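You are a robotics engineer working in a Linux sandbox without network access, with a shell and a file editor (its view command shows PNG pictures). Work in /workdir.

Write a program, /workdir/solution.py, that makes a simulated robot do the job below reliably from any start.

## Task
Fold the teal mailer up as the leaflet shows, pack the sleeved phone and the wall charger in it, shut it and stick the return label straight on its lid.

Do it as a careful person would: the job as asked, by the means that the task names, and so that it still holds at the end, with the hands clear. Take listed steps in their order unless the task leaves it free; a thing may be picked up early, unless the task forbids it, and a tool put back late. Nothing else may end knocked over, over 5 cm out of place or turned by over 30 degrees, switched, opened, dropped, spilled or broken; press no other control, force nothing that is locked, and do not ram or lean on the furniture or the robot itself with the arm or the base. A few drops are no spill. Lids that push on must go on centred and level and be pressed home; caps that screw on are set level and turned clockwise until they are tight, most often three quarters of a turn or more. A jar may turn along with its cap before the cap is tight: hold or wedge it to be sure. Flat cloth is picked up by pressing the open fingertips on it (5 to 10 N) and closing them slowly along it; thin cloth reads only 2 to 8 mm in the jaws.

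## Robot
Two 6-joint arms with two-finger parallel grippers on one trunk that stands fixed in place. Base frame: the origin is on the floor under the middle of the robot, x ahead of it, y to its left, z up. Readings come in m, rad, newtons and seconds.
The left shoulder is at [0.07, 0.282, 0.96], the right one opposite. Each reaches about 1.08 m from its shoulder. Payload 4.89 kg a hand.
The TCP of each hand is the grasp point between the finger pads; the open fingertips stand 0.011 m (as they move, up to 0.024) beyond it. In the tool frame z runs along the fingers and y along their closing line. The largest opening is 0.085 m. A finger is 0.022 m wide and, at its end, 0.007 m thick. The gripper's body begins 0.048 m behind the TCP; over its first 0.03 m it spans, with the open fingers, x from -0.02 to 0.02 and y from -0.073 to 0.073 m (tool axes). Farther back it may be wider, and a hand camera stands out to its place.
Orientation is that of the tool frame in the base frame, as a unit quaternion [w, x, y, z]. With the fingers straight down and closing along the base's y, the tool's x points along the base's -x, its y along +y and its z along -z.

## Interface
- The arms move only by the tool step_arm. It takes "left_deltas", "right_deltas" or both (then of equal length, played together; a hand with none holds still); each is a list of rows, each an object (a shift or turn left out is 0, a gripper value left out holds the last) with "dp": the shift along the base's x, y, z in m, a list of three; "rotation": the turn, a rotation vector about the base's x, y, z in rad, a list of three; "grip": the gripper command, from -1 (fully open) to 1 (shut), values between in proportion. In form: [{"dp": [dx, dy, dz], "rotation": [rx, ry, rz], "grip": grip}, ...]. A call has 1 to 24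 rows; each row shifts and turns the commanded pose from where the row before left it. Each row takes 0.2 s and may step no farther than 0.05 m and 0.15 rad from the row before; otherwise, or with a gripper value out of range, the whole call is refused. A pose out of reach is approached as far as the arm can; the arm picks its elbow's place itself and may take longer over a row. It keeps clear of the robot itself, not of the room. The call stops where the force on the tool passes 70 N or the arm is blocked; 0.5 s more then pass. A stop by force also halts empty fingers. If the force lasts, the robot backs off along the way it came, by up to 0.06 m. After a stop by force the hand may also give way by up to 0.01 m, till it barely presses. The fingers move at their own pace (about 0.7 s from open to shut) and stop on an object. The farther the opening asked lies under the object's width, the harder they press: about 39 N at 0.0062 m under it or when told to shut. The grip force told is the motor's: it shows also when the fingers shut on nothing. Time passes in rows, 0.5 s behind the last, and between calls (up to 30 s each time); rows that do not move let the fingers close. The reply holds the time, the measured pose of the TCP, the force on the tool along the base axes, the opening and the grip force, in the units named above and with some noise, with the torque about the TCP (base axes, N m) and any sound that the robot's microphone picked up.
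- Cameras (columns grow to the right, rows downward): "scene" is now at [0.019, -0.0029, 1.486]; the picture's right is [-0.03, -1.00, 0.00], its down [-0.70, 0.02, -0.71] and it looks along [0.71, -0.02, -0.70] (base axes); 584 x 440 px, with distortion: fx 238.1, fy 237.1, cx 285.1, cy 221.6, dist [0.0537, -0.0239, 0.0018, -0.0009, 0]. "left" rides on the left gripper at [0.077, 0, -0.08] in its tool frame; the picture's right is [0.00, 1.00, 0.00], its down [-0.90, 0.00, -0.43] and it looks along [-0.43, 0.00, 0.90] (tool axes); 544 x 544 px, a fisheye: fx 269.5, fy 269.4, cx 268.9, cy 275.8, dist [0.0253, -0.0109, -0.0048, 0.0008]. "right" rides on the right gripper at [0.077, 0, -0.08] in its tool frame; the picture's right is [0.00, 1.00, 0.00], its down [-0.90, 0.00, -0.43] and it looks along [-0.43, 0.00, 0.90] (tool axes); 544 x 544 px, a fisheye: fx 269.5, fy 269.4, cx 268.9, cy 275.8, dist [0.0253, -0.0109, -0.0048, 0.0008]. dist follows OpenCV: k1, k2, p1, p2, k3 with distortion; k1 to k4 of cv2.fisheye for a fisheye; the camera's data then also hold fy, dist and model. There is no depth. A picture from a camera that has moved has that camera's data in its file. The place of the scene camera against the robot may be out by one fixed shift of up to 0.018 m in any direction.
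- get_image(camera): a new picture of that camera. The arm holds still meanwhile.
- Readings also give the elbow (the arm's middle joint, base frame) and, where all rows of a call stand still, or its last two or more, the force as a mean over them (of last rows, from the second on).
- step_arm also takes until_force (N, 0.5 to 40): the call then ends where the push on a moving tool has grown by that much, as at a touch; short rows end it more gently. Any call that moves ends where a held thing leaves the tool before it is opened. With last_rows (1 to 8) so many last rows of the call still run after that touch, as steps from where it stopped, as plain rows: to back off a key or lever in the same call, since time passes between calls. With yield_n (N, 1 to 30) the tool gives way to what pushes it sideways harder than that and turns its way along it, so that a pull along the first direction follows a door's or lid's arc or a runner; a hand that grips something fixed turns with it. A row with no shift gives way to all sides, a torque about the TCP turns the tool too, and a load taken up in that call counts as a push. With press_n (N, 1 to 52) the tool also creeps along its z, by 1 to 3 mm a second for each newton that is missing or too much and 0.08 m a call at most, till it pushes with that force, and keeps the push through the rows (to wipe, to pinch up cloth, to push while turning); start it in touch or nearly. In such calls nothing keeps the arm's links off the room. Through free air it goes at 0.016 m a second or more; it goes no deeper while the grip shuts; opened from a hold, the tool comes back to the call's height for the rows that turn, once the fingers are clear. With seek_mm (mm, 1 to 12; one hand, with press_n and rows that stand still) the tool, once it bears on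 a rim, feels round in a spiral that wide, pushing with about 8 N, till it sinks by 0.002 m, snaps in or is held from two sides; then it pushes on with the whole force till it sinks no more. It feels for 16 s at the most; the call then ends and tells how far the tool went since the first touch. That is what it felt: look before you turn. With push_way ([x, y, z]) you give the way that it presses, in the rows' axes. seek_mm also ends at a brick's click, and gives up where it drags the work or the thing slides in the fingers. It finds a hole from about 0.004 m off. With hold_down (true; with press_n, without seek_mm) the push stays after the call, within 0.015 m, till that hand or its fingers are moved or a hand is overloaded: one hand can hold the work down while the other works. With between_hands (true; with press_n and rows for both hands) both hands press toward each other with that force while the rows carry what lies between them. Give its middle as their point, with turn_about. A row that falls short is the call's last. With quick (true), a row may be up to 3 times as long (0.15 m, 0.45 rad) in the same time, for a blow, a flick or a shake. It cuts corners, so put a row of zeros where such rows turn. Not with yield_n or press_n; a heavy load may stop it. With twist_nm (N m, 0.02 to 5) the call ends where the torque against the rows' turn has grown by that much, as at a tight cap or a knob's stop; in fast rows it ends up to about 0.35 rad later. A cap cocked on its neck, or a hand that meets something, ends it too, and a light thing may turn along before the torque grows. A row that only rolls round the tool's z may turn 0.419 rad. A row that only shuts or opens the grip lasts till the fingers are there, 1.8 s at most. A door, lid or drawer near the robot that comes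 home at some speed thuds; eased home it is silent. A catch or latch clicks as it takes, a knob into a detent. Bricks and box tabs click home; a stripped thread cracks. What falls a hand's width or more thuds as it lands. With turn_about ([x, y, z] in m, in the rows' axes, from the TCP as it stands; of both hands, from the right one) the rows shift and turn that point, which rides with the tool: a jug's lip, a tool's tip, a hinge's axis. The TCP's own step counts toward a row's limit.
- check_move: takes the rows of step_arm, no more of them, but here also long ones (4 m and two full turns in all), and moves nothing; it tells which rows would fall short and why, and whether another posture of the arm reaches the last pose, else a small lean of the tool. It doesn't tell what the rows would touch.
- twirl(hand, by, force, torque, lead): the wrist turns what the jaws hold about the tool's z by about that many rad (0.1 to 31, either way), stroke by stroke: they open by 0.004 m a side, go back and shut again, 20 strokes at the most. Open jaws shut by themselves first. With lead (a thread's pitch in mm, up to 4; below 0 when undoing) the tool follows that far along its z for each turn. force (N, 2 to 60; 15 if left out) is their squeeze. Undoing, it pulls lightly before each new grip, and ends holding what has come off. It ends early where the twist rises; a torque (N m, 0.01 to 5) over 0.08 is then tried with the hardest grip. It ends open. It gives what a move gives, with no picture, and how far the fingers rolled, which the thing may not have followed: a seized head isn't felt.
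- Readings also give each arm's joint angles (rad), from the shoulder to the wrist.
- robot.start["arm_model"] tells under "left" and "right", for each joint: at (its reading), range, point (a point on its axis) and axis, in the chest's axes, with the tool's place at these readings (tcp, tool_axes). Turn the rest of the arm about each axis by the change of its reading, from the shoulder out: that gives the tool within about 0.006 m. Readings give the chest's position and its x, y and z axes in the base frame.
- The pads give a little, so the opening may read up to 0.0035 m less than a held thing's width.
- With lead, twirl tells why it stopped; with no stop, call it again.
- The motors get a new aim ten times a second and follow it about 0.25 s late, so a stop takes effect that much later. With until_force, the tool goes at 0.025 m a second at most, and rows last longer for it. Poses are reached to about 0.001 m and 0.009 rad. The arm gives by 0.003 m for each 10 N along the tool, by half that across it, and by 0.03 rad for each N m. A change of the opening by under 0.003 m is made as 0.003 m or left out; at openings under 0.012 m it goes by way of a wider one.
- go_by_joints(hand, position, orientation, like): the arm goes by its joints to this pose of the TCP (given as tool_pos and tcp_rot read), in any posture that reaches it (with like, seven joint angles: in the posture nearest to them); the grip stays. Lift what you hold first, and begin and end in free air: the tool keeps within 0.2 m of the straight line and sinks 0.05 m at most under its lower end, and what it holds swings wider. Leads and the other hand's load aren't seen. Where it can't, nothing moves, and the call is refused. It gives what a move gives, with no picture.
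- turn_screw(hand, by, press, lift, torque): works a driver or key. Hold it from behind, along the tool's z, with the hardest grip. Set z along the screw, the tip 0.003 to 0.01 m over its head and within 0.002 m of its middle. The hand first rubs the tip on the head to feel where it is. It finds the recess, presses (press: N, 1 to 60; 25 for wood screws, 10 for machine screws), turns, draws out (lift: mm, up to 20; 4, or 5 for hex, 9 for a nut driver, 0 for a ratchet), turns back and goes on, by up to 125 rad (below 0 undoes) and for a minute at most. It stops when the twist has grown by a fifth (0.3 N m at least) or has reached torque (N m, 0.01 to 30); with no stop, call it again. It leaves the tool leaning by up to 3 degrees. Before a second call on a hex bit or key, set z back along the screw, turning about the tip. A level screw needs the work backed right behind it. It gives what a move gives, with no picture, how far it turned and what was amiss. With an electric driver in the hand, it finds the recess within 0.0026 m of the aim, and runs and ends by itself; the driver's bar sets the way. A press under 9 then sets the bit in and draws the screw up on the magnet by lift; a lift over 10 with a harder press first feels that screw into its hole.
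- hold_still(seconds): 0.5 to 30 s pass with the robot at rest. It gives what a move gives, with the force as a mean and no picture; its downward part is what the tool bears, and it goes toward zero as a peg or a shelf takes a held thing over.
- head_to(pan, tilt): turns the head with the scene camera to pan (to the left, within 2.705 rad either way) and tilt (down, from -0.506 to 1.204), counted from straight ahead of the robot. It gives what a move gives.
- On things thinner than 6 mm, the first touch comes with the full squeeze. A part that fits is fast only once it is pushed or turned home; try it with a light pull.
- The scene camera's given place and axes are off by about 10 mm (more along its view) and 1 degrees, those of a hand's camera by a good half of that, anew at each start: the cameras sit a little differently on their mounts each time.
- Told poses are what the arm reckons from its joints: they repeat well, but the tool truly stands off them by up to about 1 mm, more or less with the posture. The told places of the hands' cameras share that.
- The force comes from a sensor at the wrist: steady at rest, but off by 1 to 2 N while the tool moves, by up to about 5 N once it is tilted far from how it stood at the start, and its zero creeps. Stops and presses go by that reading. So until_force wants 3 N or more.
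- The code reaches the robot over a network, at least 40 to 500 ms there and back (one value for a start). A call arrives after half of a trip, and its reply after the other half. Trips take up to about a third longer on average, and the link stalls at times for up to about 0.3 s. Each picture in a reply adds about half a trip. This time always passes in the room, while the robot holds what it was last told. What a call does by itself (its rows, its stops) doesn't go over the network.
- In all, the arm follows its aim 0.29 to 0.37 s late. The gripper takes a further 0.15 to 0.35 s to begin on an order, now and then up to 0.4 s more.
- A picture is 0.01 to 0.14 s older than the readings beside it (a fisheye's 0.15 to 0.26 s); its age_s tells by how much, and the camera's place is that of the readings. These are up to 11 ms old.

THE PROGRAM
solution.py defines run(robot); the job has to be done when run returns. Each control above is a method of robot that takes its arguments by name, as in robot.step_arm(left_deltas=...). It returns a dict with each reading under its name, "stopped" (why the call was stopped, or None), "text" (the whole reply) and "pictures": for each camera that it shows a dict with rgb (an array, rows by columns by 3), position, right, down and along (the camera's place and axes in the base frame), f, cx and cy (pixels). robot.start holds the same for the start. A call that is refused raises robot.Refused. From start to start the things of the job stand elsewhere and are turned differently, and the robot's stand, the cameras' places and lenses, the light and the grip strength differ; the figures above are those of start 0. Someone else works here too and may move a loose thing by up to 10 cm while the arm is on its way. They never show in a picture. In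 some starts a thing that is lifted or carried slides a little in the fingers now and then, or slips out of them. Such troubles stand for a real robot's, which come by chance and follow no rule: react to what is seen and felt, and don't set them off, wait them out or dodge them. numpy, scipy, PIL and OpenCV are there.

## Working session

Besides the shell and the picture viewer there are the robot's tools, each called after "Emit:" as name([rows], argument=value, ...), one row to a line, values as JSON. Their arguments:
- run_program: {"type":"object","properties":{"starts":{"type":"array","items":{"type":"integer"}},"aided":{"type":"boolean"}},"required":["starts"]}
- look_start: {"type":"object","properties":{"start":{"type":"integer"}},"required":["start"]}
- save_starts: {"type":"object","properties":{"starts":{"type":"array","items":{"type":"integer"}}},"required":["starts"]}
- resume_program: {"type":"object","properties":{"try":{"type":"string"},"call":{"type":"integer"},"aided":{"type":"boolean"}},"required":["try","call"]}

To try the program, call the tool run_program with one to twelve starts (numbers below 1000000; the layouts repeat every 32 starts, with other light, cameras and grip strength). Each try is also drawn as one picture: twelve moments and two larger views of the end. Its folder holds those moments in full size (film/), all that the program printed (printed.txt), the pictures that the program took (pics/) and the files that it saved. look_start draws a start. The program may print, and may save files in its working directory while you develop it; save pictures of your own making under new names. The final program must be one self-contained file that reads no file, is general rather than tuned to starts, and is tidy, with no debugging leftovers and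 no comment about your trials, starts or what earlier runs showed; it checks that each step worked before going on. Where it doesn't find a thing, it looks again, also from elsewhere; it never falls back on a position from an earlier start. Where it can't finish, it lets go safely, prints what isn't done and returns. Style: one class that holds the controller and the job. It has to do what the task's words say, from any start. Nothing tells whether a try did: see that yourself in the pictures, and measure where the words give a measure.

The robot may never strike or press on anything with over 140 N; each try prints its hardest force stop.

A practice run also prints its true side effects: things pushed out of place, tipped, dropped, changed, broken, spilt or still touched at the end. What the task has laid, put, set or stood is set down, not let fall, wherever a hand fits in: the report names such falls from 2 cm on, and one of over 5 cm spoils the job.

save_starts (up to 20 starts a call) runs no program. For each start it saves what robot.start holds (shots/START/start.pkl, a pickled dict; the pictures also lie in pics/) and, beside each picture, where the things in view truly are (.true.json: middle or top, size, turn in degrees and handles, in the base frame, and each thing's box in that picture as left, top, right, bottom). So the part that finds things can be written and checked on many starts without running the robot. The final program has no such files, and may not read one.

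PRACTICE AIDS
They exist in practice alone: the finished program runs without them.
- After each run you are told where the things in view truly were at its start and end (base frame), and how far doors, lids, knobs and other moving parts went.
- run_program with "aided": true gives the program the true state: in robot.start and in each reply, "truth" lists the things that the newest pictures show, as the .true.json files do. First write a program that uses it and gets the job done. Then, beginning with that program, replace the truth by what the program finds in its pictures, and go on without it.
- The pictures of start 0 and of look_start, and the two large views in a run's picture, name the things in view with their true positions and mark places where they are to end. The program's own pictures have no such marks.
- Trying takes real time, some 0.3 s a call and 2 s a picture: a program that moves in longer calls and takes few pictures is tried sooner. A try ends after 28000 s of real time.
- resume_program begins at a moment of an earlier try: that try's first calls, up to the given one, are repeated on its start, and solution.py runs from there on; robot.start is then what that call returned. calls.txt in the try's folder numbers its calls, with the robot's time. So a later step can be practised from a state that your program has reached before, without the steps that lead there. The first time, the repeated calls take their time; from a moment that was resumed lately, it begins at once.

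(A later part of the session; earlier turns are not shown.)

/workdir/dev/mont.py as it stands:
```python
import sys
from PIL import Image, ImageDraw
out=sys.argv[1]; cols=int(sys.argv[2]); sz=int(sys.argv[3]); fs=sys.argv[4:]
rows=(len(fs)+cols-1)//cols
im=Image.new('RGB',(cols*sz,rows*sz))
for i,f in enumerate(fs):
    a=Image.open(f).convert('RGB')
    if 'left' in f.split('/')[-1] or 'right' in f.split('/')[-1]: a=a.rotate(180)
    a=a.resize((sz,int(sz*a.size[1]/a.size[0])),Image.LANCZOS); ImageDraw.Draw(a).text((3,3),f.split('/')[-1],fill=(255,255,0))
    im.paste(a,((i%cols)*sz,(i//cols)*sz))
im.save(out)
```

```bash
cd /workdir; cat src/a_head.py src/b_card.py src/c_motion.py
```

```text
"""Folds the teal mailer, packs the phone and the charger, shuts the lid and labels it.

Lengths are in mm and angles in degrees.  The mailer's frame lies on the table under the
middle of its base: x to the right as seen from its front wall, y toward the lid, z up.
"""
import re
from collections import namedtuple

import cv2
import numpy as np
from scipy.optimize import least_squares
from scipy.spatial.transform import Rotation

HANDS = ('left', 'right')
SIDE = {'left': -1, 'right': 1}
OTHER = {'left': 'right', 'right': 'left'}
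X, Y, Z = np.eye(3)
TABLE = 740.0
CARD = 3.0
SHUT = 1.5          # opening at which the two fingers work as one without squeezing

# A waypoint of the fingertips; a field left at None stays as it was.
Way = namedtuple('Way', 'tip rot gap speed wait', defaults=(None, None, None, None, 0.0))


class Failed(Exception):
    """A step did not work and cannot be made good."""


def cos(a):
    return np.cos(np.radians(a))


def sin(a):
    return np.sin(np.radians(a))


def wrap(a):
    return (a + 180.0) % 360.0 - 180.0


def unit(v):
    v = np.asarray(v, float)
    return v / np.linalg.norm(v)


def turn(axis, angle):
    return Rotation.from_rotvec(unit(axis) * np.radians(angle)).as_matrix()


def angle_between(a, b):
    return np.degrees(Rotation.from_matrix(a @ b.T).magnitude())


def tool(along, camera):
    """Tool axes with the fingers pointing `along` and the camera on the side `camera`."""
    z = unit(along)
    x = unit(np.asarray(camera, float) - z * np.dot(camera, z))
    return np.column_stack([x, np.cross(z, x), z])


def span(a, b, step):
    """Values from just after a to b, at most `step` apart."""
    return np.linspace(a, b, int(np.ceil(abs(b - a) / step - 1e-9)) + 1)[1:]


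def overhang(gap):
    """How far the fingertips stand beyond the TCP at this opening."""
    return np.sqrt(57.5 ** 2 - (gap / 2 - 5.5) ** 2) - 33.0


def posture(hand, tcp, rot):
    """Heading of the arm, the three wrist angles and the stretch (1 = straight) for a pose."""
    side = -SIDE[hand]
    wrist = tcp - 242.0 * rot[:, 2] - [60.0, 420.0 * side, 960.0]
    heading = np.arctan2(wrist[1], wrist[0]) + side * np.arcsin(min(1.0, 134.0 / np.hypot(*wrist[:2])))
    local = turn(Z, -np.degrees(heading)) @ rot @ turn(Y, 180)
    pitch, swing, roll = Rotation.from_matrix(local).as_euler('YXZ', degrees=True)
    ahead = wrist @ [np.cos(heading), np.sin(heading), 0.0] - 100.0 * cos(pitch)
    stretch = np.hypot(ahead, wrist[2] + 100.0 * sin(pitch)) / 817.0
    return np.array([np.degrees(heading), pitch, swing, roll]), stretch


def orientation(angles):
    """The tool axes that go with the angles of `posture`."""
    local = Rotation.from_euler('YXZ', angles[1:], degrees=True).as_matrix()
    return turn(Z, angles[0]) @ local @ turn(Y, 180)


def rectangle(x0, x1, y0, y1):
    return np.array([(x0, y0), (x1, y0), (x1, y1), (x0, y1)], float)


def panels():
    """The panels of the flat blank, parents first: parent, a point and the axis of the crease, outline."""
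    out = {'base': (None, None, None, rectangle(-88, 88, -52.5, 52.5)),
           'front': ('base', (0, -52.5), -X, rectangle(-84.7, 84.7, -110, -52.5)),
           'back': ('base', (0, 52.5), X, rectangle(-84.7, 84.7, 52.5, 111)),
           'lid': ('back', (0, 111), X, rectangle(-77, 77, 111, 212)),
           'flap': ('lid', (0, 212), X, np.array([(-71, 212), (71, 212), (71, 248), (67, 258), (57, 263),
                                                  (-57, 263), (-67, 258), (-71, 248)], float))}
    ear = np.array([(84.7, 55.5), (128, 55.5), (131.5, 59), (131.5, 93), (110, 107), (84.7, 108)])
    wing = np.array([(77, 113), (92, 116), (108, 127), (119, 141), (125, 155), (125, 187), (77, 204)])
    inner = np.array([(153, -49), (209, -46), (209, 46), (153, 49)])
    for hand, s in SIDE.items():
        for name, parent, outline in (('front ear', 'front', ear * [1, -1]), ('back ear', 'back', ear),
                                      ('outer', 'base', rectangle(88, 146.5, -52.5, 52.5)),
                                      ('top', hand + ' outer', rectangle(146.5, 153, -52.5, 52.5)),
                                      ('inner', hand + ' top', inner), ('wing', 'lid', wing)):
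            out[f'{hand} {name}'] = (parent, (s * outline[0, 0], 0), -s * Y, outline * [s, 1.0])
    return out


PANELS = panels()

# A thing on the table: the middle of its top, the heading of its length, and length, width and height.
Thing = namedtuple('Thing', 'top yaw size')


def flat(yaw):
    return turn(Z, yaw)[:2, :2]


def footprint(thing):
    """Points all round the outline of a thing."""
    corners = rectangle(-0.5, 0.5, -0.5, 0.5) * thing.size[:2] @ flat(thing.yaw).T + thing.top[:2]
    return np.vstack([np.linspace(a, b, 6, endpoint=False) for a, b in zip(corners, np.roll(corners, 1, 0))])


def distance_to(outline, points):
    """How far each point lies outside a convex outline; below 0 inside."""
    a, edge = outline, np.roll(outline, -1, 0) - outline
    off = points[:, None] - a
    along = np.clip((off * edge).sum(-1) / (edge * edge).sum(-1), 0, 1)
    distance = np.linalg.norm(off - along[..., None] * edge, axis=-1).min(1)
    side = edge[:, 0] * off[..., 1] - edge[:, 1] * off[..., 0]
    return np.where((side > 0).all(1) | (side < 0).all(1), -distance, distance)


def clearance(pose, points):
    """The room between the flat blank at (x, y, yaw) and the nearest of these points."""
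    points = (points - pose[:2]) @ flat(pose[2])
    return min(distance_to(panel[3], points).min() for panel in PANELS.values())


class MailerJob:
    """The controller and the job."""

    def __init__(self, robot):
        self.robot = robot
        self.now = robot.start
        self.aim = {hand: self.measured(hand) for hand in HANDS}
        self.origin, self.axes = np.zeros(3), np.eye(3)
        self.carrying = None

    # ------------------------------------------------------------------ readings

    def measured(self, hand):
        w, x, y, z = self.now[hand + '_tcp_rot']
        rot = Rotation.from_quat([x, y, z, w]).as_matrix()
        gap = float(np.clip(self.gap(hand), 0.0, 85.0))
        return Way(1000.0 * np.asarray(self.now[hand + '_tool_pos']) + overhang(gap) * rot[:, 2], rot, gap)

    def gap(self, hand):
        return 1000.0 * self.now[hand + '_opening']

    def force(self, hand):
        return np.asarray(self.now[hand + '_contact_force'], float)

    # ------------------------------------------------------------------ the mailer's frame

    def world(self, point):
        return self.origin + self.axes @ np.asarray(point, float)

    def local(self, point):
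        return (np.asarray(point, float) - self.origin) @ self.axes

    def at(self, point, rot=None, gap=None, speed=None):
        """A waypoint given in the mailer's frame."""
        return Way(self.world(point), None if rot is None else self.axes @ rot, gap, speed)

    # ------------------------------------------------------------------ motion

    def sample(self, hand, path, speed):
        """The aim after each row along a path of waypoints."""
        last, out = self.aim[hand], []
        for way in path:
            goal = Way(*(old if new is None else new for old, new in zip(last[:3], way[:3])))
            ends = [w.tip - overhang(w.gap) * w.rot[:, 2] for w in (last, goal)]
            swing = Rotation.from_matrix(goal.rot @ last.rot.T).as_rotvec()
            a, b = posture(hand, ends[0], last.rot)[0], posture(hand, ends[1], goal.rot)[0]
            by_joints = np.abs(b - a).max() > 40.0
            rows = int(np.ceil(np.linalg.norm(goal.tip - last.tip) / (0.2 * (way.speed or speed)) - 1e-6))
            rows = max(rows, int(np.ceil(np.linalg.norm(swing) / 0.145)), int(goal.gap != last.gap))
            while rows:
                part = [last]
                for t in np.arange(1, rows + 1) / rows:
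                    rot = orientation(a + t * (b - a)) if by_joints else \
                        Rotation.from_rotvec(t * swing).as_matrix() @ last.rot
                    gap = goal.gap if min(goal.gap, last.gap) < 15.0 else last.gap + t * (goal.gap - last.gap)
                    part.append(Way(last.tip + t * (goal.tip - last.tip), rot, gap))
                steps = [self.row(p, q) for p, q in zip(part, part[1:])]
                if all(np.linalg.norm(s['dp']) < 0.0495 and np.linalg.norm(s['rotation']) < 0.149 for s in steps):
                    out += part[1:]
                    break
                rows += 1
            out += [goal] * int(round(way.wait / 0.2))
            last = goal
        return out

    @staticmethod
    def row(old, new):
        shift = new.tip - overhang(new.gap) * new.rot[:, 2] - old.tip + overhang(old.gap) * old.rot[:, 2]
        row = dict(dp=(shift / 1000.0).tolist(),
                   rotation=Rotation.from_matrix(new.rot @ old.rot.T).as_rotvec().tolist())
        if new.gap != old.gap:
            row['grip'] = float(np.clip(1.0 - new.gap / 42.5, -1.0, 1.0))
        return row

    def move(self, paths, speed=240.0, touch=None):
        """Takes the hands along their paths together; tells why it stopped early, if it did."""
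        aims = {hand: self.sample(hand, paths.get(hand, ()), speed) for hand in HANDS}
        while any(aims.values()):
            count = min(24, max(map(len, aims.values())))
            call = dict(until_force=touch) if touch else {}
            for hand, rows in aims.items():
                if rows:
                    part = [self.aim[hand]] + (rows + rows[-1:] * count)[:count]
                    call[hand + '_deltas'] = [self.row(p, q) for p, q in zip(part, part[1:])]
                    self.aim[hand] = part[-1]
            self.now = self.robot.step_arm(**call)
            stopped, wanted = self.now['stopped'], dict(self.aim)
            if not stopped and 'out of reach' not in self.now['text']:
                aims = {hand: rows[count:] for hand, rows in aims.items()}
                continue
            for hand in HANDS:
                if stopped or aims[hand]:
                    self.take_measured(hand)
            if self.carrying or 'left the tool' not in str(stopped):
                return stopped or 'out of reach'
            # Card that gives way under the fingers is told as a lost load: go on from that row.
            row = re.search(r'row (\d+)', self.now['text'])
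            for hand, rows in aims.items():
                rows = rows[int(row[1]) - 1 if row else count:] or [wanted[hand]]
                aims[hand] = self.sample(hand, rows[:1], 100.0) + rows[1:]
        for hand in paths:
            if np.linalg.norm(self.force(hand)) < 3.0 and np.linalg.norm(self.lag(hand)) > 3.5:
                self.say('resync %s %s' % (hand, self.lag(hand)))
                self.take_measured(hand)
        return None

    def lag(self, hand):
        """How far the TCP stands short of its aim."""
        tip, rot, gap = self.aim[hand][:3]
        return tip - overhang(gap) * rot[:, 2] - 1000.0 * np.asarray(self.now[hand + '_tool_pos'])

    def take_measured(self, hand):
        """After a stop the robot aims at where it stands; the opening asked is sent anew."""
        tip, rot, gap = self.measured(hand)[:3]
        keep = self.aim[hand].gap
        keep = keep if abs(keep - gap) < 8.0 else gap
        self.aim[hand] = Way(tip + (overhang(keep) - overhang(gap)) * rot[:, 2], rot, keep)

    def go(self, hand, path, speed=240.0, touch=None):
        return self.move({hand: path}, speed, touch)

    def grip(self, hand, gap):
        """Opens or shuts the fingers with the hand at rest, and waits for them."""
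        tip, rot, old = self.aim[hand][:3]
        self.now = self.robot.step_arm(**{hand + '_deltas': [dict(grip=float(np.clip(1.0 - gap / 42.5, -1.0, 1.0)))]})
        self.aim[hand] = Way(tip + (overhang(gap) - overhang(old)) * rot[:, 2], rot, gap)
        return self.gap(hand)

    def rest(self, seconds):
        self.now = self.robot.hold_still(seconds=seconds)
```

```bash
cd /workdir; cat src/d_align.py src/e_fold.py src/z_dev.py
```

```text
    # ------------------------------------------------------------------ laying the blank ready

    def pose(self):
        return np.array([*self.origin[:2], np.degrees(np.arctan2(self.axes[1, 0], self.axes[0, 0]))])

    def obstacles(self):
        return np.vstack([footprint(thing) for thing in self.things.values()])

    def work_pose(self):
        """Square to the table, the front wall over its edge, as near the middle as the things allow."""
        points = self.obstacles()
        for y in np.arange(-120.0, self.table_right + 165, -5):
            if clearance(np.array([self.table_front + 16, y, -90]), points) > 35:
                break
        return np.array([self.table_front + 16, y, -90])

    def drag_route(self, goal):
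        """Poses from here to the goal, swerving to the right as far as the things require."""
        start, points, best = self.pose(), self.obstacles(), None
        change = np.array([*(goal - start)[:2], wrap(goal[2] - start[2])])
        t = np.linspace(0, 1, 25)[:, None]
        pivot = np.array([0.0, 50.0])
        ends = [pose[:2] + flat(pose[2]) @ pivot for pose in (start, goal)]
        for swerve in range(0, 160, 15):
            yaws = start[2] + change[2] * np.clip((t[:, 0] - 0.12 * (swerve > 0)) / (1 - 0.2 * (swerve > 0)), 0, 1)
            pivots = ends[0] + t * (ends[1] - ends[0]) - [0, swerve] * np.minimum(1, np.minimum(5 * t, 5 - 5 * t))
            route = np.array([[*(p - flat(yaw) @ pivot), yaw] for p, yaw in zip(pivots, yaws)])
            room = [clearance(pose, points) for pose in route]
            score = min(0.0, *(np.array(room) - np.minimum(20, room[0] + 60 * t[:, 0] - 1)))
            if pivots[:, 1].min() < self.table_right + 90 and best:
                break
            if best is None or score > best[0] + 0.5:
                best = score, route
        return best[1]

    def drag_spots(self, route):
        """Two spots of the blank that stay over the table and in reach, one for each hand."""
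        grid = np.array([(x, y) for x in range(-140, 141, 20) for y in range(-90, 200, 20)], float)
        for corner in rectangle(-14, 14, -14, 14):
            grid = grid[np.min([distance_to(panel[3], grid + corner) for panel in PANELS.values()], axis=0) < 0.1]
        tracks = np.array([grid @ flat(pose[2]).T + pose[:2] for pose in route])
        usable = ((tracks[..., 0] > self.table_front + 22) & (tracks[..., 1] > self.table_right + 22)).all(0)
        reach = {hand: np.linalg.norm(tracks - [60, -420 * s], axis=-1).max(0) for hand, s in SIDE.items()}
        apart = (tracks[:, :, None, 1] - tracks[:, None, :, 1]).min(0)
        score = np.minimum(apart, 190) - np.maximum(reach['left'] - 900, 0)[:, None] - np.maximum(reach['right'] - 900, 0)
        score = score - 0.1 * np.linalg.norm((grid[:, None] + grid) / 2 - [0, 40], axis=-1)
        score[~usable], score[:, ~usable] = -1e3, -1e3
        left, right = np.unravel_index(score.argmax(), score.shape)
        return {'left': grid[left], 'right': grid[right]}, score.max()

    def drag(self, route):
        """Both hands press on the blank and slide it along as much of the route as one hold allows."""
        for count in range(len(route), 3, -2):
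            spots, score = self.drag_spots(route[:count])
            if score > 120:
                break
        route = route[:count]
        down, slide, up = {}, {}, {}
        for hand, s in SIDE.items():
            rot = tool([0.25, s * 0.36, -1], [-1, 0, 0])
            track = [np.array([*(flat(pose[2]) @ spots[hand] + pose[:2]), TABLE + CARD]) for pose in route]
            rise = 11 * abs(rot[2, 0]) + 7.3 * abs(rot[2, 1])
            down[hand] = [Way(track[0] + 100 * Z, rot, SHUT), Way(track[0] + (rise + 8) * Z),
                          Way(track[0] + (rise - 7) * Z, speed=50)]
            every = max(1, int(12 * len(route) / max(1, np.abs(np.diff(route, axis=0)).sum(0) @ [1, 1, 2])))
            slide[hand] = [Way(point + (rise - 7) * Z, speed=1e4) for point in track[:0:-every][::-1]]
            beyond = track[-1] + 3.0 * unit(track[-1] - track[-2] + 1e-6 * X)       # the arm gives by this much
            slide[hand].append(Way(beyond + (rise - 7) * Z))
            up[hand] = [Way(beyond + (rise + 8) * Z, speed=60), Way(beyond + 110 * Z)]
        self.move({hand: path[:1] for hand, path in down.items()})
        self.move({hand: path[1:] for hand, path in down.items()})
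        self.say('pressed %s %s' % (spots, route[-1]))
        self.move(slide)
        self.say('slid')
        self.move(up)

    def lay_ready(self):
        goal = self.work_pose()
        for _ in range(8):
            self.find_blank()
            error = self.pose() - goal
            print('goal', goal, 'pose', self.pose())
            if abs(error[0]) < 4 and abs(error[1]) < 12 and abs(wrap(error[2])) < 2:
                return
            self.drag(self.drag_route(goal))
        raise Failed('the blank could not be laid at the edge of the table')

    # ------------------------------------------------------------------ folding

    def touching(self, point, normal, rot, **rest):
        """The waypoint at which the shut fingertips touch a face at `point`, from the side `normal`."""
        normal = np.asarray(normal, float)
        stand_off = 11.0 * abs(rot[:, 0] @ normal) + 7.3 * abs(rot[:, 1] @ normal)
        return self.at(np.asarray(point, float) + stand_off * normal, rot, **rest)

    def behind(self, hinge, outward, angle, reach, rot, **rest):
        """The fingertips on the outer face of a panel that is folded up by `angle` about a level crease."""
        outward = np.asarray(outward, float)
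        normal = sin(angle) * outward - cos(angle) * Z
        point = np.asarray(hinge, float) + reach * (cos(angle) * outward + sin(angle) * Z) + CARD / 2 * normal
        return self.touching(point, normal, rot, **rest)

    def press_path(self, spot, along, camera, sink=12.0):
        """The path on which a hand comes down to hold the card against the table."""
        rot = tool(along, camera)
        tip = self.touching([*spot, CARD], Z, rot).tip
        rot = self.axes @ rot
        return [Way(tip + 90 * Z - 40 * rot[:, 2], rot, SHUT), Way(tip + 10 * Z), Way(tip - sink * Z, speed=50)]

    def hold_base(self, hand):
        s = SIDE[hand]
        return self.press_path([s * 20, 5], [-s * 0.3, 0.19, -1], [s, -1, 0], 14)

    def lift_off(self, hand):
        tip, rot = self.aim[hand][:2]
        return [Way(tip + 18 * Z, speed=80), Way(tip + 100 * Z - 40 * rot[:, 2])]

    def aside(self, hand):
        """Where a hand waits, looking at the mailer."""
        s = SIDE[hand]
        return self.at([s * 170, -10, 170], tool([-s * 0.55, 0.15, -1], [s, -0.5, 0]), SHUT)

    def change_hands(self, holder):
        """This hand takes over holding the base down, and the other goes aside."""
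        other = OTHER[holder]
        self.move({other: self.lift_off(other) + [self.aside(other)], holder: [self.aside(holder)]})
        self.find_box()
        self.go(holder, self.hold_base(holder))

    def fold_walls(self):
        self.fold_back_wall()
        self.find_box()
        self.fold_front_wall()
        self.find_box()
        self.fold_ears('left')
        self.change_hands('left')
        self.fold_ears('right')
        self.find_box()
        self.raise_side_wall('right')
        self.find_box()
        self.stand_walls_up()
        self.lock_side_wall('right')
        self.bend_lid_back()
        self.change_hands('right')
        self.raise_side_wall('left')
        self.find_box()
        self.lock_side_wall('left')

    def edge(self, x):
        """Where the table's front edge runs under the mailer, at this x."""
        return (self.table_front - self.origin[0] - x * self.axes[0, 0]) / self.axes[0, 1]

    def fold_back_wall(self):
        """The left hand tips the blank over the table's edge, so that the right one gets under the lid."""
        steep, low = (tool([0, cos(pitch), -sin(pitch)], -Y) for pitch in (55, 32))
        edge = self.edge(0)

        def tipping(angle):
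            return self.touching([-20, edge - 75 * cos(angle), CARD - 75 * sin(angle)], Z, steep)

        def under_lid(angle, x=104.0, roll=-90.0, reach=112.0):
            t = min(angle, 90) / 90
            rot = tool([-cos(20 + 12 * t), 0.25 * (1 - t), -sin(20 + 12 * t)], [0, sin(roll * t), cos(roll * t)])
            return self.behind([x, 52.5, 1.5], Y, angle, reach, rot)

        self.move({'left': [tipping(-40)._replace(gap=SHUT), tipping(-8)],
                   'right': [self.at([190, 150, 130], None, SHUT)._replace(rot=under_lid(16).rot), under_lid(16, 165)]})
        self.go('left', [tipping(19)], 50)
        self.say('tipped')
        self.go('right', [under_lid(16)], 150)
        self.say('under')
        hold = self.touching([25, edge + 19, CARD], Z, low)
        self.go('left', [tipping(-12)._replace(speed=60), Way(hold.tip + 30 * Z, hold.rot), Way(hold.tip - 16 * Z, speed=50)])
        self.say('held')
        self.go('right', [under_lid(a) for a in [*span(16, 136, 12), *span(136, 55, 27)]], 130)
        self.say('raised')

        def on_wall(angle, x=-20.0, reach=48.0):
            rot = tool([-cos(62), 0, -sin(62)], [-0.5, 0.85, 0.2])
            return self.behind([x, 52.5, 1.5], Y, angle, reach - max(angle - 135, 0) / 6, rot)

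        onto = [under_lid(a, 92, 70, 175 - 0.65 * a) for a in span(30, 124, 19)]
        onto += [on_wall(124, 75, 94), on_wall(126, 20, 80), on_wall(126)]
        self.move({'left': [Way(hold.tip + 25 * Z, speed=80), self.at([-90, -40, 70])]
                   + self.press_path([-182, 20], [0.33, 0.1, -1], -Y, 16),
                   'right': [under_lid(45, 165), under_lid(45, 165, 70, 143)]})
        self.say('held')
        self.go('right', onto, 130)
        self.say('on wall')
        self.go('right', [on_wall(a) for a in span(126, 166, 10)] + [self.at([-20, 16, 5]), Way(wait=2.0)], 50)
        self.say('over')
        self.go('right', [on_wall(a) for a in span(166, 126, 20)] + onto[:0:-1] + [under_lid(68, 170, 70, 130)], 150)
        self.say('back wall')

    def fold_front_wall(self):
        def under_wall(angle):
            pitch = np.interp(angle, [0, 60, 130, 170], [48, 41, 41, 56])
            x, reach = np.interp(angle, [60, 130], [-35, -20]), 46 - max(angle - 135, 0) / 6
            return self.behind([x, -52.5, 1.5], -Y, angle, reach, tool([0.15 * min(angle, 60) / 60, cos(pitch), -sin(pitch)], -Y))

        steep = tool([0, cos(55), -sin(55)], -Y)
        press = self.press_path([22, 24], [-0.45, 0.17, -1], [0.2, -1, 0], 15)
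        self.go('right', [self.at([190, 60, 130]), self.at([150, -30, 90])._replace(rot=press[0].rot), self.at([22, -20, 40])]
                + press[1:])
        self.go('left', self.lift_off('left') + [self.at([-35, -126, 50], steep, SHUT), self.at([-35, -126, -26])])
        self.say('held')
        self.go('left', [self.at([-35, -97, -26])] + [under_wall(a) for a in span(0, 166, 12)]
                + [self.at([-20, -13, 6]), Way(wait=2.0)], 70)
        self.say('over')
        self.go('left', [under_wall(a) for a in span(166, 80, 25)] + [self.at([-60, -110, 70])], 150)
        self.say('front wall')

    def fold_ears(self, hand, ends=(1, -1)):
        """One finger sweeps the back ear and then the front ear round, past square."""
        s = SIDE[hand]
        finger = tool([-s * cos(35), 0, -sin(35)], -Y)
        path = [self.at([s * 200, -60, 110], finger, SHUT)]
        for end in ends:
            def behind_ear(angle, height=18.0):
                reach, behind = 34.0, 1.5 + 11 * abs(cos(angle)) + 4 * abs(sin(angle))
                return self.at([s * (84.7 + reach * cos(angle) + behind * sin(angle)),
                                end * (53.5 - reach * sin(angle) + behind * cos(angle)), height])
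            path += [self.at([s * 160, end * 112, 40]), self.at([s * 104, end * 112, 18])]
            path += [behind_ear(a)._replace(speed=70) for a in span(-42, 164, 21)] + [Way(wait=2.0)]
            self.go(hand, path)
            self.say('over')
            path = [behind_ear(a)._replace(speed=120) for a in span(164, 80, 30)] + [self.at([s * 150, end * 20, 50])]
        self.go(hand, path)
        self.say('ears')

    def raise_side_wall(self, hand):
        """A finger gets under the overhanging end of a side wall, raises it and bends it over the ears."""
        s = SIDE[hand]

        def finger(pitch, swing):
            return tool([-s * cos(pitch) * cos(swing), cos(pitch) * sin(swing), -sin(pitch)], [-s * 0.3, -1, 0.6 * cos(pitch)])

        y = min(self.edge(s * 195) - 20, -32)

        def under_wall(angle):
            rot = finger(np.interp(angle, [0, 90], [30, 42]), np.interp(angle, [0, 90], [35, 20]))
            return self.behind([s * 88, np.interp(angle, [12, 40], [y, -8]), 1.5], s * X, angle, 102, rot)

        def over_ears(angle):
            rot = finger(np.interp(angle, [90, 225], [42, 68]), 20)
            return self.behind([s * 86, -8, 60], s * X, angle, 42, rot)

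        start = under_wall(0)
        self.go(hand, [self.at([s * 235, y - 12, 70], None, SHUT)._replace(rot=start.rot), self.at([s * 235, y - 12, -24])])
        self.say('ready')
        self.go(hand, [self.at([s * 192, y, -24])] + [under_wall(a) for a in span(0, 90, 10)], 90)
        self.say('up')
        self.go(hand, [over_ears(a) for a in span(90, 204, 15)] + [Way(wait=2.5)], 70)
        self.say('over')
        self.go(hand, [over_ears(a) for a in span(204, 150, 27)] + [self.at([s * 110, -8, 135]), self.at([s * 190, -20, 130])], 150)
        self.say('raised')

    def stand_walls_up(self):
        """The right hand sets the front and back wall upright: leaning, their ears stand too high."""
        side, front = tool([-cos(32), 0, -sin(32)], -Y), tool([-0.5, 0.42, -0.75], -Y)
        self.go('right', [self.at([200, 110, 130], side, SHUT), self.behind([175, 52.5, 1.5], Y, 62, 125, side)]
                + [self.behind([106, 52.5, 1.5], Y, a, 125, side) for a in (62, 76, 92)], 150)
        self.say('back up')
        self.go('right', [self.behind([106, 52.5, 1.5], Y, 80, 125, side), self.at([200, 85, 130]), self.at([190, -110, 110]),
                          self.behind([30, -52.5, 1.5], -Y, 55, 50, front)]
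                + [self.behind([30, -52.5, 1.5], -Y, a, 50, front, speed=60) for a in (75, 93)])
        self.say('front up')
        self.go('right', [self.at([40, -100, 60]), self.at([190, -90, 120])])
        self.say('upright')

    def lock_side_wall(self, hand):
        """One finger holds the outer wall up from outside; the other turns the inner wall down to it."""
        s = SIDE[hand]

        def jaws(outside, inside):
            across = np.subtract(outside, inside)
            gap = np.linalg.norm(across)
            along = np.array([s * across[1], 0, -across[0]]) / gap
            x, z = np.add(outside, inside) / 2
            return self.at([s * x, -3, z], tool(along * cos(15) + Y * sin(15), -Y), gap)

        def rolling(angle):
            inside = np.array([82 + 37 * cos(angle) - 1.5 * sin(angle), 61 + 37 * sin(angle) + 1.5 * cos(angle)])
            return jaws([90.0, min(43, inside[1])], inside)

        def nearing(x, z):
            return jaws([x + 35, z - 52], [x, z])

        self.go(hand, [nearing(165, 112), nearing(125, 94), nearing(85, 93)._replace(speed=90), rolling(128)._replace(speed=70)])
        self.say('raised')
        self.go(hand, [rolling(a) for a in span(128, 210, 10)], 40)
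        self.say('half')
        self.go(hand, [rolling(a) for a in span(210, 255, 9)], 25)
        self.say('down')
        self.go(hand, [rolling(270)._replace(gap=6, speed=25), Way(wait=1.0)])
        self.say('shut')
        self.grip(hand, 30)
        self.go(hand, [Way(self.aim[hand].tip - 110 * self.aim[hand].rot[:, 2])])
        self.say('locked')

    def bend_lid_back(self):
        """Bends the lid back, so that it leaves the hands room."""
        rot = tool([-0.55, 0.5, -0.67], -Y)

        def before_lid(angle):
            return self.behind([45, 52.5, 60], -Y, angle, 92, rot)

        self.go('right', [self.at([120, -10, 190], rot, SHUT)] + [before_lid(a) for a in span(55, 150, 16)] + [Way(wait=0.6)], 160)
        self.say('lid back')
        self.go('right', [before_lid(a) for a in span(150, 95, 28)])
        self.say('lid free')


SHORT={'front wall':'F','back wall':'B','lid':'Lid','tuck flap':'Tuck'}
for s_,S_ in (('left','l'),('right','r')):
    for a_,b_ in (('front ear','FE'),('back ear','BE'),('outer wall','O'),('wall top','T'),('inner wall','I'),('lid wing','W')): SHORT[s_+' '+a_]=S_+b_
np.set_printoptions(precision=1,suppress=True,linewidth=200)
class Spy:
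    def __init__(s,r): s.r=r; s.T={}; s.start=r.start; s.Refused=r.Refused; s.note(r.start); s.n=0
    def note(s,r):
        t=r.get('truth') or []
        s.T.update({x['name']:x for x in (t['things'] if isinstance(t,dict) else t)})
    def __getattr__(s,n):
        f=getattr(s.r,n)
        def g(**kw):
            r=f(**kw); s.note(r); s.n+=1
            if n!='get_image':
                extra=[l for l in r['text'].split('\n') if l and not l.startswith(('stops so','left_','right_','clock','chest','head pan','left joints','right joints'))]
                if extra: print('   >>',' | '.join(e[:170] for e in extra))
            return r
        return g
class Dev(MailerJob):
    def __init__(s,robot):
        s.raw=robot; spy=Spy(robot); s.shown={}
        if 'left_tool_pos' not in spy.start: spy.start=spy.hold_still(seconds=0.5)
        super().__init__(spy); s.T=spy.T; s.frames=[]
        for h in HANDS:
            if s.aim[h].gap<2: s.aim[h]=s.aim[h]._replace(gap=SHUT)
    def pics(s,*cs):
        if not hasattr(type(s.raw),'report'):
            for c in cs: s.robot.get_image(camera=c)
    def true_things(s):
        T=s.T; g=lambda n,size:Thing(np.array([*T[n]['centre'][:2],0])*1000+Z*(TABLE+size[2]),T[n]['yaw'],np.array(size,float))
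        s.things={'phone':g('sleeved phone',(126,59,17)),'charger':g('wall charger',(64,36,22)),'label':g('return label',(60,85,52.5))}
        l=s.things['label']; s.things['block']=Thing(l.top+turn(Z,l.yaw)@[0,17.5,0],l.yaw,np.array([40,66,52.]))
        pad=T.get('orange silicone pad',{'centre':[.707,.423]})['centre']; s.table_front=pad[0]*1000-77; s.table_right=pad[1]*1000-800
    def find_blank(s):
        if not hasattr(type(s.raw),'report'): s.robot.get_image(camera='scene')
        s.true_frame()
    find_box=find_blank
    def true_frame(s):
        t=s.T['teal mailer']; s.origin=np.array([t['centre'][0]*1000,t['centre'][1]*1000,TABLE]); s.axes=turn(Z,t['yaw'])
        if not hasattr(s,'table_front'): s.true_things()
    def say(s,t=''):
        a={SHORT[n[12:]]:round(float(x['now'])) for n,x in s.T.items() if n[12:] in SHORT}
        ch=' '.join(f'{k}={v}' for k,v in a.items() if abs(v-s.shown.get(k,0))>=1); s.shown.update(a)
        b=s.T.get('teal mailer'); bx=''
        if b:
            d=s.local(np.array(b['centre'])*1000); dy=wrap(b['yaw']-np.degrees(np.arctan2(s.axes[1,0],s.axes[0,0])))
            bx='box(%.0f %.0f y%.0f t%.0f)'%(d[0],d[1],dy,b['tilt'])
        hs=' '.join('%s(%.0f %.0f %.0f)F(%.0f %.0f %.0f)w%.0f'%(h[0],*s.local(s.measured(h).tip),*(s.force(h)@s.axes),s.gap(h)) for h in HANDS)
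        rep=''
        if hasattr(type(s.raw),'report'): rep='\n        '+s.raw.report(); s.frames.append((t,s.raw.d.qpos.copy()))
        print('%5.1f #%d %s: %s %s %s'%(s.now['clock'],s.robot.n,t,ch,bx,hs)+rep)
```

```bash
cd /workdir; ls runs/032_start0 runs/032_start0/pics runs/032_start0/film; cat runs/032_start0/printed.txt | tail -50; tail -30 runs/032_start0/calls.txt | cut -c1-150; sed -n '/^def run/,$p' solution.py
```

```text
runs/032_start0:
calls.txt
film
film.png
pics
printed.txt
solution.py

runs/032_start0/film:
00_18s.png
01_25s.png
02_47s.png
03_56s.png
04_67s.png
05_76s.png
06_100s.png
07_109s.png
08_122s.png
09_137s.png
10_153s.png
11_162s.png

runs/032_start0/pics:
016_scene.json
016_scene.png
032_scene.json
032_scene.png
042_scene.json
042_scene.png
052_scene.json
052_scene.png
061_scene.json
061_scene.png
068_scene.json
068_scene.png
079_left.json
079_left.png
080_right.json
080_right.png
084_left.json
084_left.png
085_right.json
085_right.png
 25.1 #3 tipped:  box(0 -2 y0 t18) l(-20 -86 -15)F(0 -1 1)w0 r(165 163 22)F(1 -0 0)w0
 26.4 #4 under: F=-1 box(0 -2 y0 t18) l(-20 -86 -15)F(1 -1 1)w0 r(104 164 22)F(0 0 1)w0
 29.6 #5 held: rW=18 B=12 Lid=5 box(0 -2 y0 t0) l(25 5 12)F(-2 -1 29)w0 r(104 163 22)F(0 0 0)w0
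 36.3 #7 raised: rW=10 B=55 Lid=1 box(0 -2 y0 t0) l(25 5 12)F(-2 -0 28)w0 r(104 126 87)F(0 1 1)w0
 42.0 #8 held: rW=9 box(0 -2 y0 t0) l(-182 21 3)F(-2 -5 29)w0 r(165 160 97)F(-0 1 0)w0
 47.1 #9 on wall: B=122 box(0 -2 y0 t0) l(-182 21 3)F(-1 -5 29)w0 r(-20 34 49)F(1 1 3)w0
 51.2 #10 over: rBE=-39 lBE=-39 B=153 box(0 -2 y0 t0) l(-182 21 3)F(-0 -2 27)w0 r(-20 20 25)F(-1 -1 44)w0
 56.2 #11 back wall: rBE=-19 lBE=-19 box(0 -3 y0 t0) l(-182 21 3)F(-2 -5 29)w0 r(170 114 118)F(-0 0 1)w0
 67.0 #15 held: B=83 box(0 0 y0 t0) l(-35 -126 -25)F(1 -1 0)w0 r(21 24 5)F(-1 -6 30)w0
 74.2 #17 over: lFE=-76 B=82 F=160 rFE=-76 box(-0 2 y-1 t0) l(-20 -11 20)F(-1 -1 24)w0 r(22 26 5)F(1 -2 28)w0
 76.3 #18 front wall: lFE=-39 F=88 rFE=-39 box(-0 2 y-1 t0) l(-60 -110 70)F(1 -1 0)w0 r(22 25 5)F(-0 -2 29)w0
 86.8 #21 over: lBE=156 B=73 box(0 0 y0 t0) l(-56 31 18)F(1 -2 2)w0 r(21 24 5)F(0 -2 29)w0
 95.2 #23 over: lBE=88 lFE=158 F=82 box(0 0 y1 t0) l(-56 -31 18)F(0 0 1)w0 r(21 24 5)F(0 -3 29)w0
 96.9 #24 ears: lFE=89 F=81 box(0 0 y1 t0) l(-150 -20 49)F(2 -0 1)w0 r(21 24 5)F(0 -2 29)w0
112.3 #29 over: rBE=157 B=76 box(0 0 y0 t0) l(-19 6 6)F(-3 -6 26)w0 r(55 32 18)F(0 -0 1)w0
120.7 #31 over: rBE=87 B=75 F=80 rFE=160 box(1 0 y0 t0) l(-19 6 6)F(-2 -6 26)w0 r(56 -31 19)F(-0 1 1)w0
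122.4 #32 ears: rFE=90 box(1 0 y0 t0) l(-19 6 6)F(-1 -5 26)w0 r(150 -19 50)F(0 0 1)w0
124.9 #34 ready:  box(0 0 y0 t0) l(-20 6 6)F(-0 -6 26)w0 r(235 -44 -23)F(-1 0 1)w0
129.7 #35 up: rO=83 rT=7 rI=6 box(0 0 y1 t0) l(-20 6 6)F(-0 -6 26)w0 r(99 -8 104)F(0 1 -0)w0
134.6 #36 over: rBE=103 rO=92 rT=66 rI=48 B=76 rFE=104 box(-0 1 y1 t0) l(-20 6 6)F(0 -5 26)w0 r(44 -8 52)F(-0 0 4)w0
137.0 #37 raised: rBE=87 rT=34 rI=24 rFE=90 box(-0 1 y1 t0) l(-20 6 6)F(-1 -5 26)w0 r(190 -19 130)F(-0 -0 1)w0
140.7 #39 back up: rW=6 B=89 box(0 0 y0 t0) l(-20 5 6)F(-0 -3 25)w0 r(106 62 127)F(0 2 1)w0
145.0 #40 front up: rO=50 B=84 F=93 box(0 0 y0 t0) l(-20 6 6)F(-0 -3 26)w0 r(30 -62 52)F(-1 -1 -0)w0
146.7 #41 upright: F=88 box(0 0 y0 t0) l(-20 6 6)F(-0 -3 25)w0 r(189 -90 120)F(-1 1 0)w0
149.5 #42 raised: rBE=90 rO=90 rT=35 B=83 box(0 0 y0 t0) l(-20 6 6)F(0 -3 25)w0 r(74 -4 66)F(2 2 1)w56
   >> stopped in row 9 (right hand): the held thing left the tool; the commanded pose is now the measured one
153.7 #44 half: rBE=89 rO=89 rT=82 rI=44 box(0 0 y0 t0) l(-20 6 6)F(1 -3 26)w0 r(71 -3 42)F(-1 1 2)w39
156.1 #45 down: rT=90 rI=74 B=84 box(0 0 y0 t0) l(-20 6 6)F(1 -2 26)w0 r(81 -3 32)F(-1 0 15)w19
158.1 #46 shut: rT=85 rI=80 rFE=89 box(0 0 y0 t0) l(-20 6 6)F(2 -2 25)w0 r(82 -3 32)F(-13 1 17)w17
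162.2 #50 locked: rBE=87 rO=88 rT=49 rI=46 box(0 0 y0 t0) l(-20 6 6)F(1 -2 26)w0 r(87 -32 131)F(-0 0 0)w30
34 95.2 s step_arm
35 96.9 s step_arm
36 100.4 s step_arm
37 100.5 s get_image
38 103.0 s step_arm
39 108.6 s step_arm
40 112.3 s step_arm
41 117.9 s step_arm
42 120.7 s step_arm
43 122.4 s step_arm
44 122.5 s get_image
45 124.9 s step_arm
46 129.7 s step_arm
47 134.6 s step_arm
48 137.0 s step_arm
49 137.1 s get_image
50 140.7 s step_arm
51 145.0 s step_arm
52 146.7 s step_arm
53 149.5 s step_arm
54 152.7 s step_arm
55 153.7 s step_arm
56 156.1 s step_arm
57 158.1 s step_arm
58 158.1 s get_image
59 158.2 s get_image
60 160.8 s step_arm
61 162.2 s step_arm
62 162.2 s get_image
63 162.3 s get_image
def run(robot):
    j=Dev(robot); j.pics('scene'); j.true_frame(); j.table_front=630
    say=j.say
    def s2(t):
        say(t)
        if t in('shut','locked','lid free'): j.pics('left','right')
        if t=='locked' and abs(j.shown['rI']-90)>12: raise Failed
    j.say=s2
    try: j.fold_walls()
    except Failed: return
    j.move({'right':j.lift_off('right')+[j.aside('right')],'left':[j.aside('left')]}); j.pics('left','right','scene'); say('end')
```

```bash
cd /workdir; python3 dev/mont.py v/a.png 2 700 runs/032_start0/pics/079_left.png runs/032_start0/pics/080_right.png runs/032_start0/pics/084_left.png runs/032_start0/pics/085_right.png
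```

```text
(no output)
```

View /workdir/v/a.png

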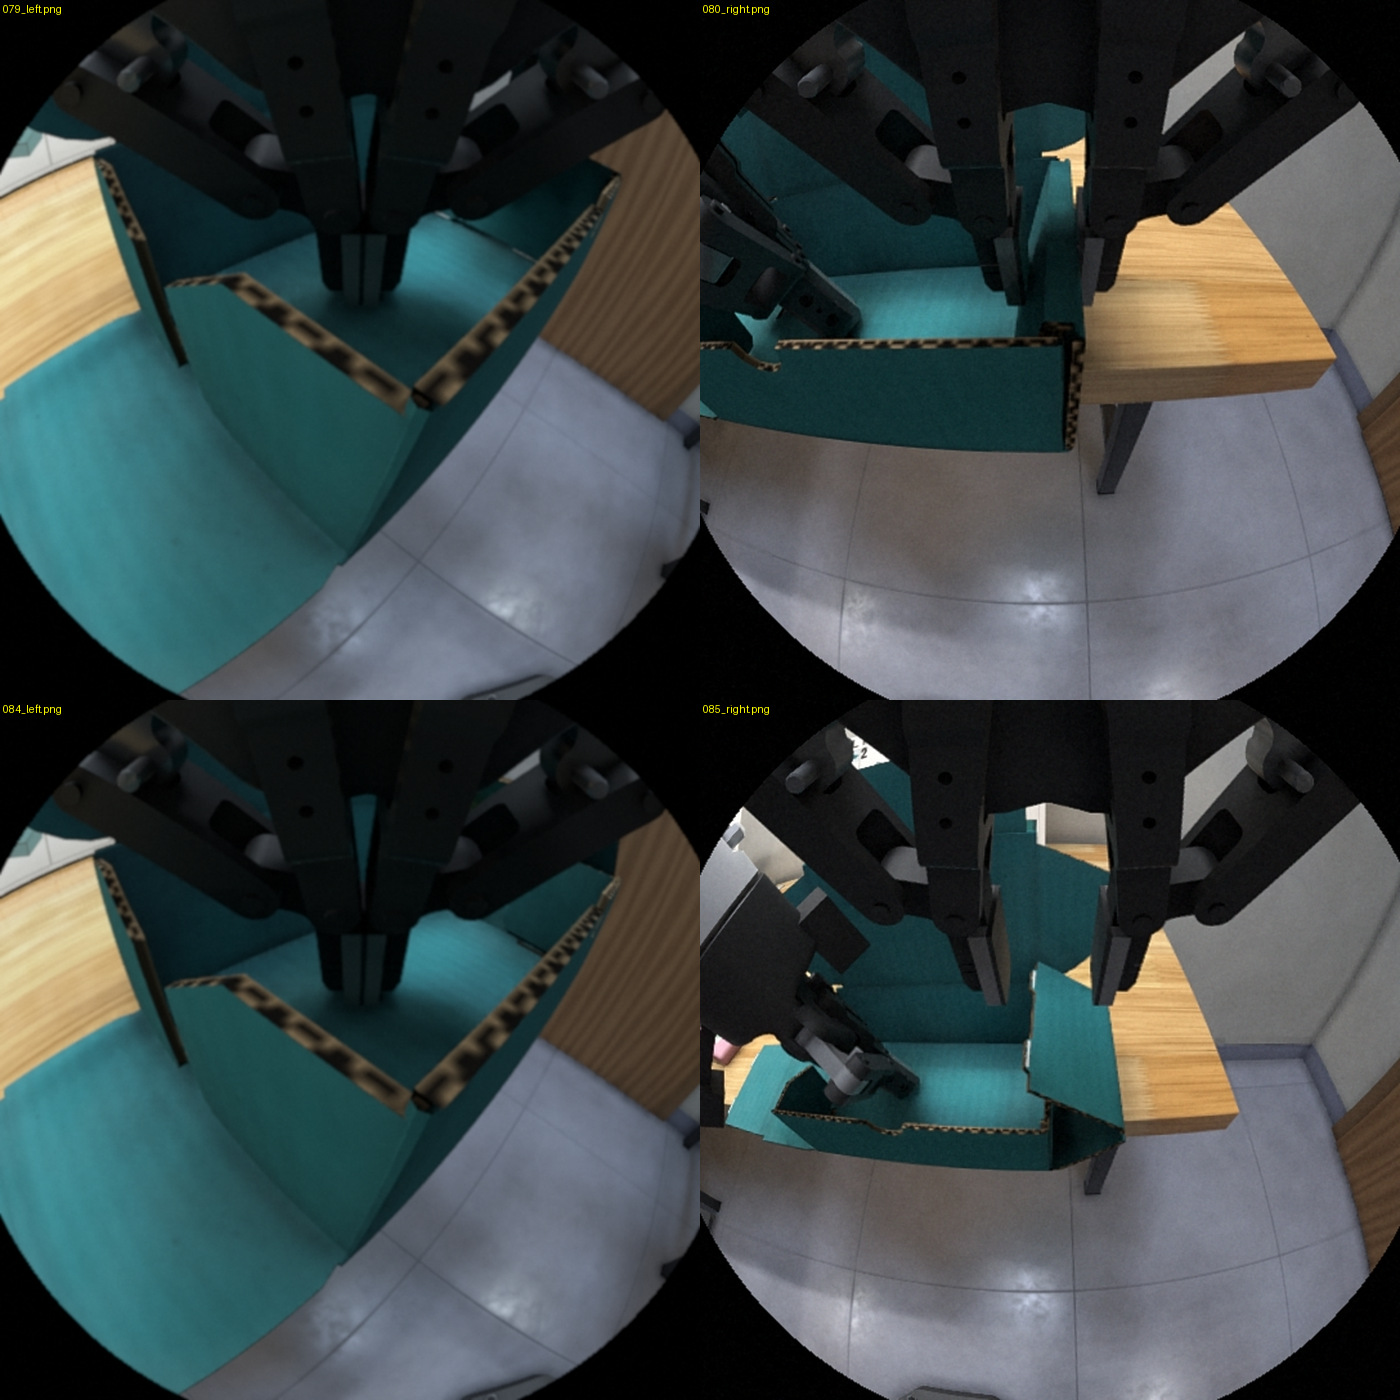

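```bash
cd /workdir; python3 - <<'E'
import cv2,numpy as np
a=cv2.imread('runs/032_start0/pics/079_left.png')[::-1,::-1]; b=cv2.imread('runs/032_start0/pics/080_right.png')[::-1,::-1]; c=cv2.imread('runs/032_start0/pics/084_left.png')[::-1,::-1]; d=cv2.imread('runs/032_start0/pics/085_right.png')[::-1,::-1]
def z(i,x,y,w=130):
    p=i[y:y+w,x:x+w].astype(np.float32)/255
    return (cv2.resize(p,(700,700),interpolation=cv2.INTER_CUBIC).clip(0,1)**0.55*255).astype(np.uint8)
cv2.imwrite('v/a.png',np.vstack([np.hstack([z(a,340,120),z(b,190,160)]),np.hstack([z(c,340,120),z(d,220,190,160)])]))
E
```

```text
(no output)
```

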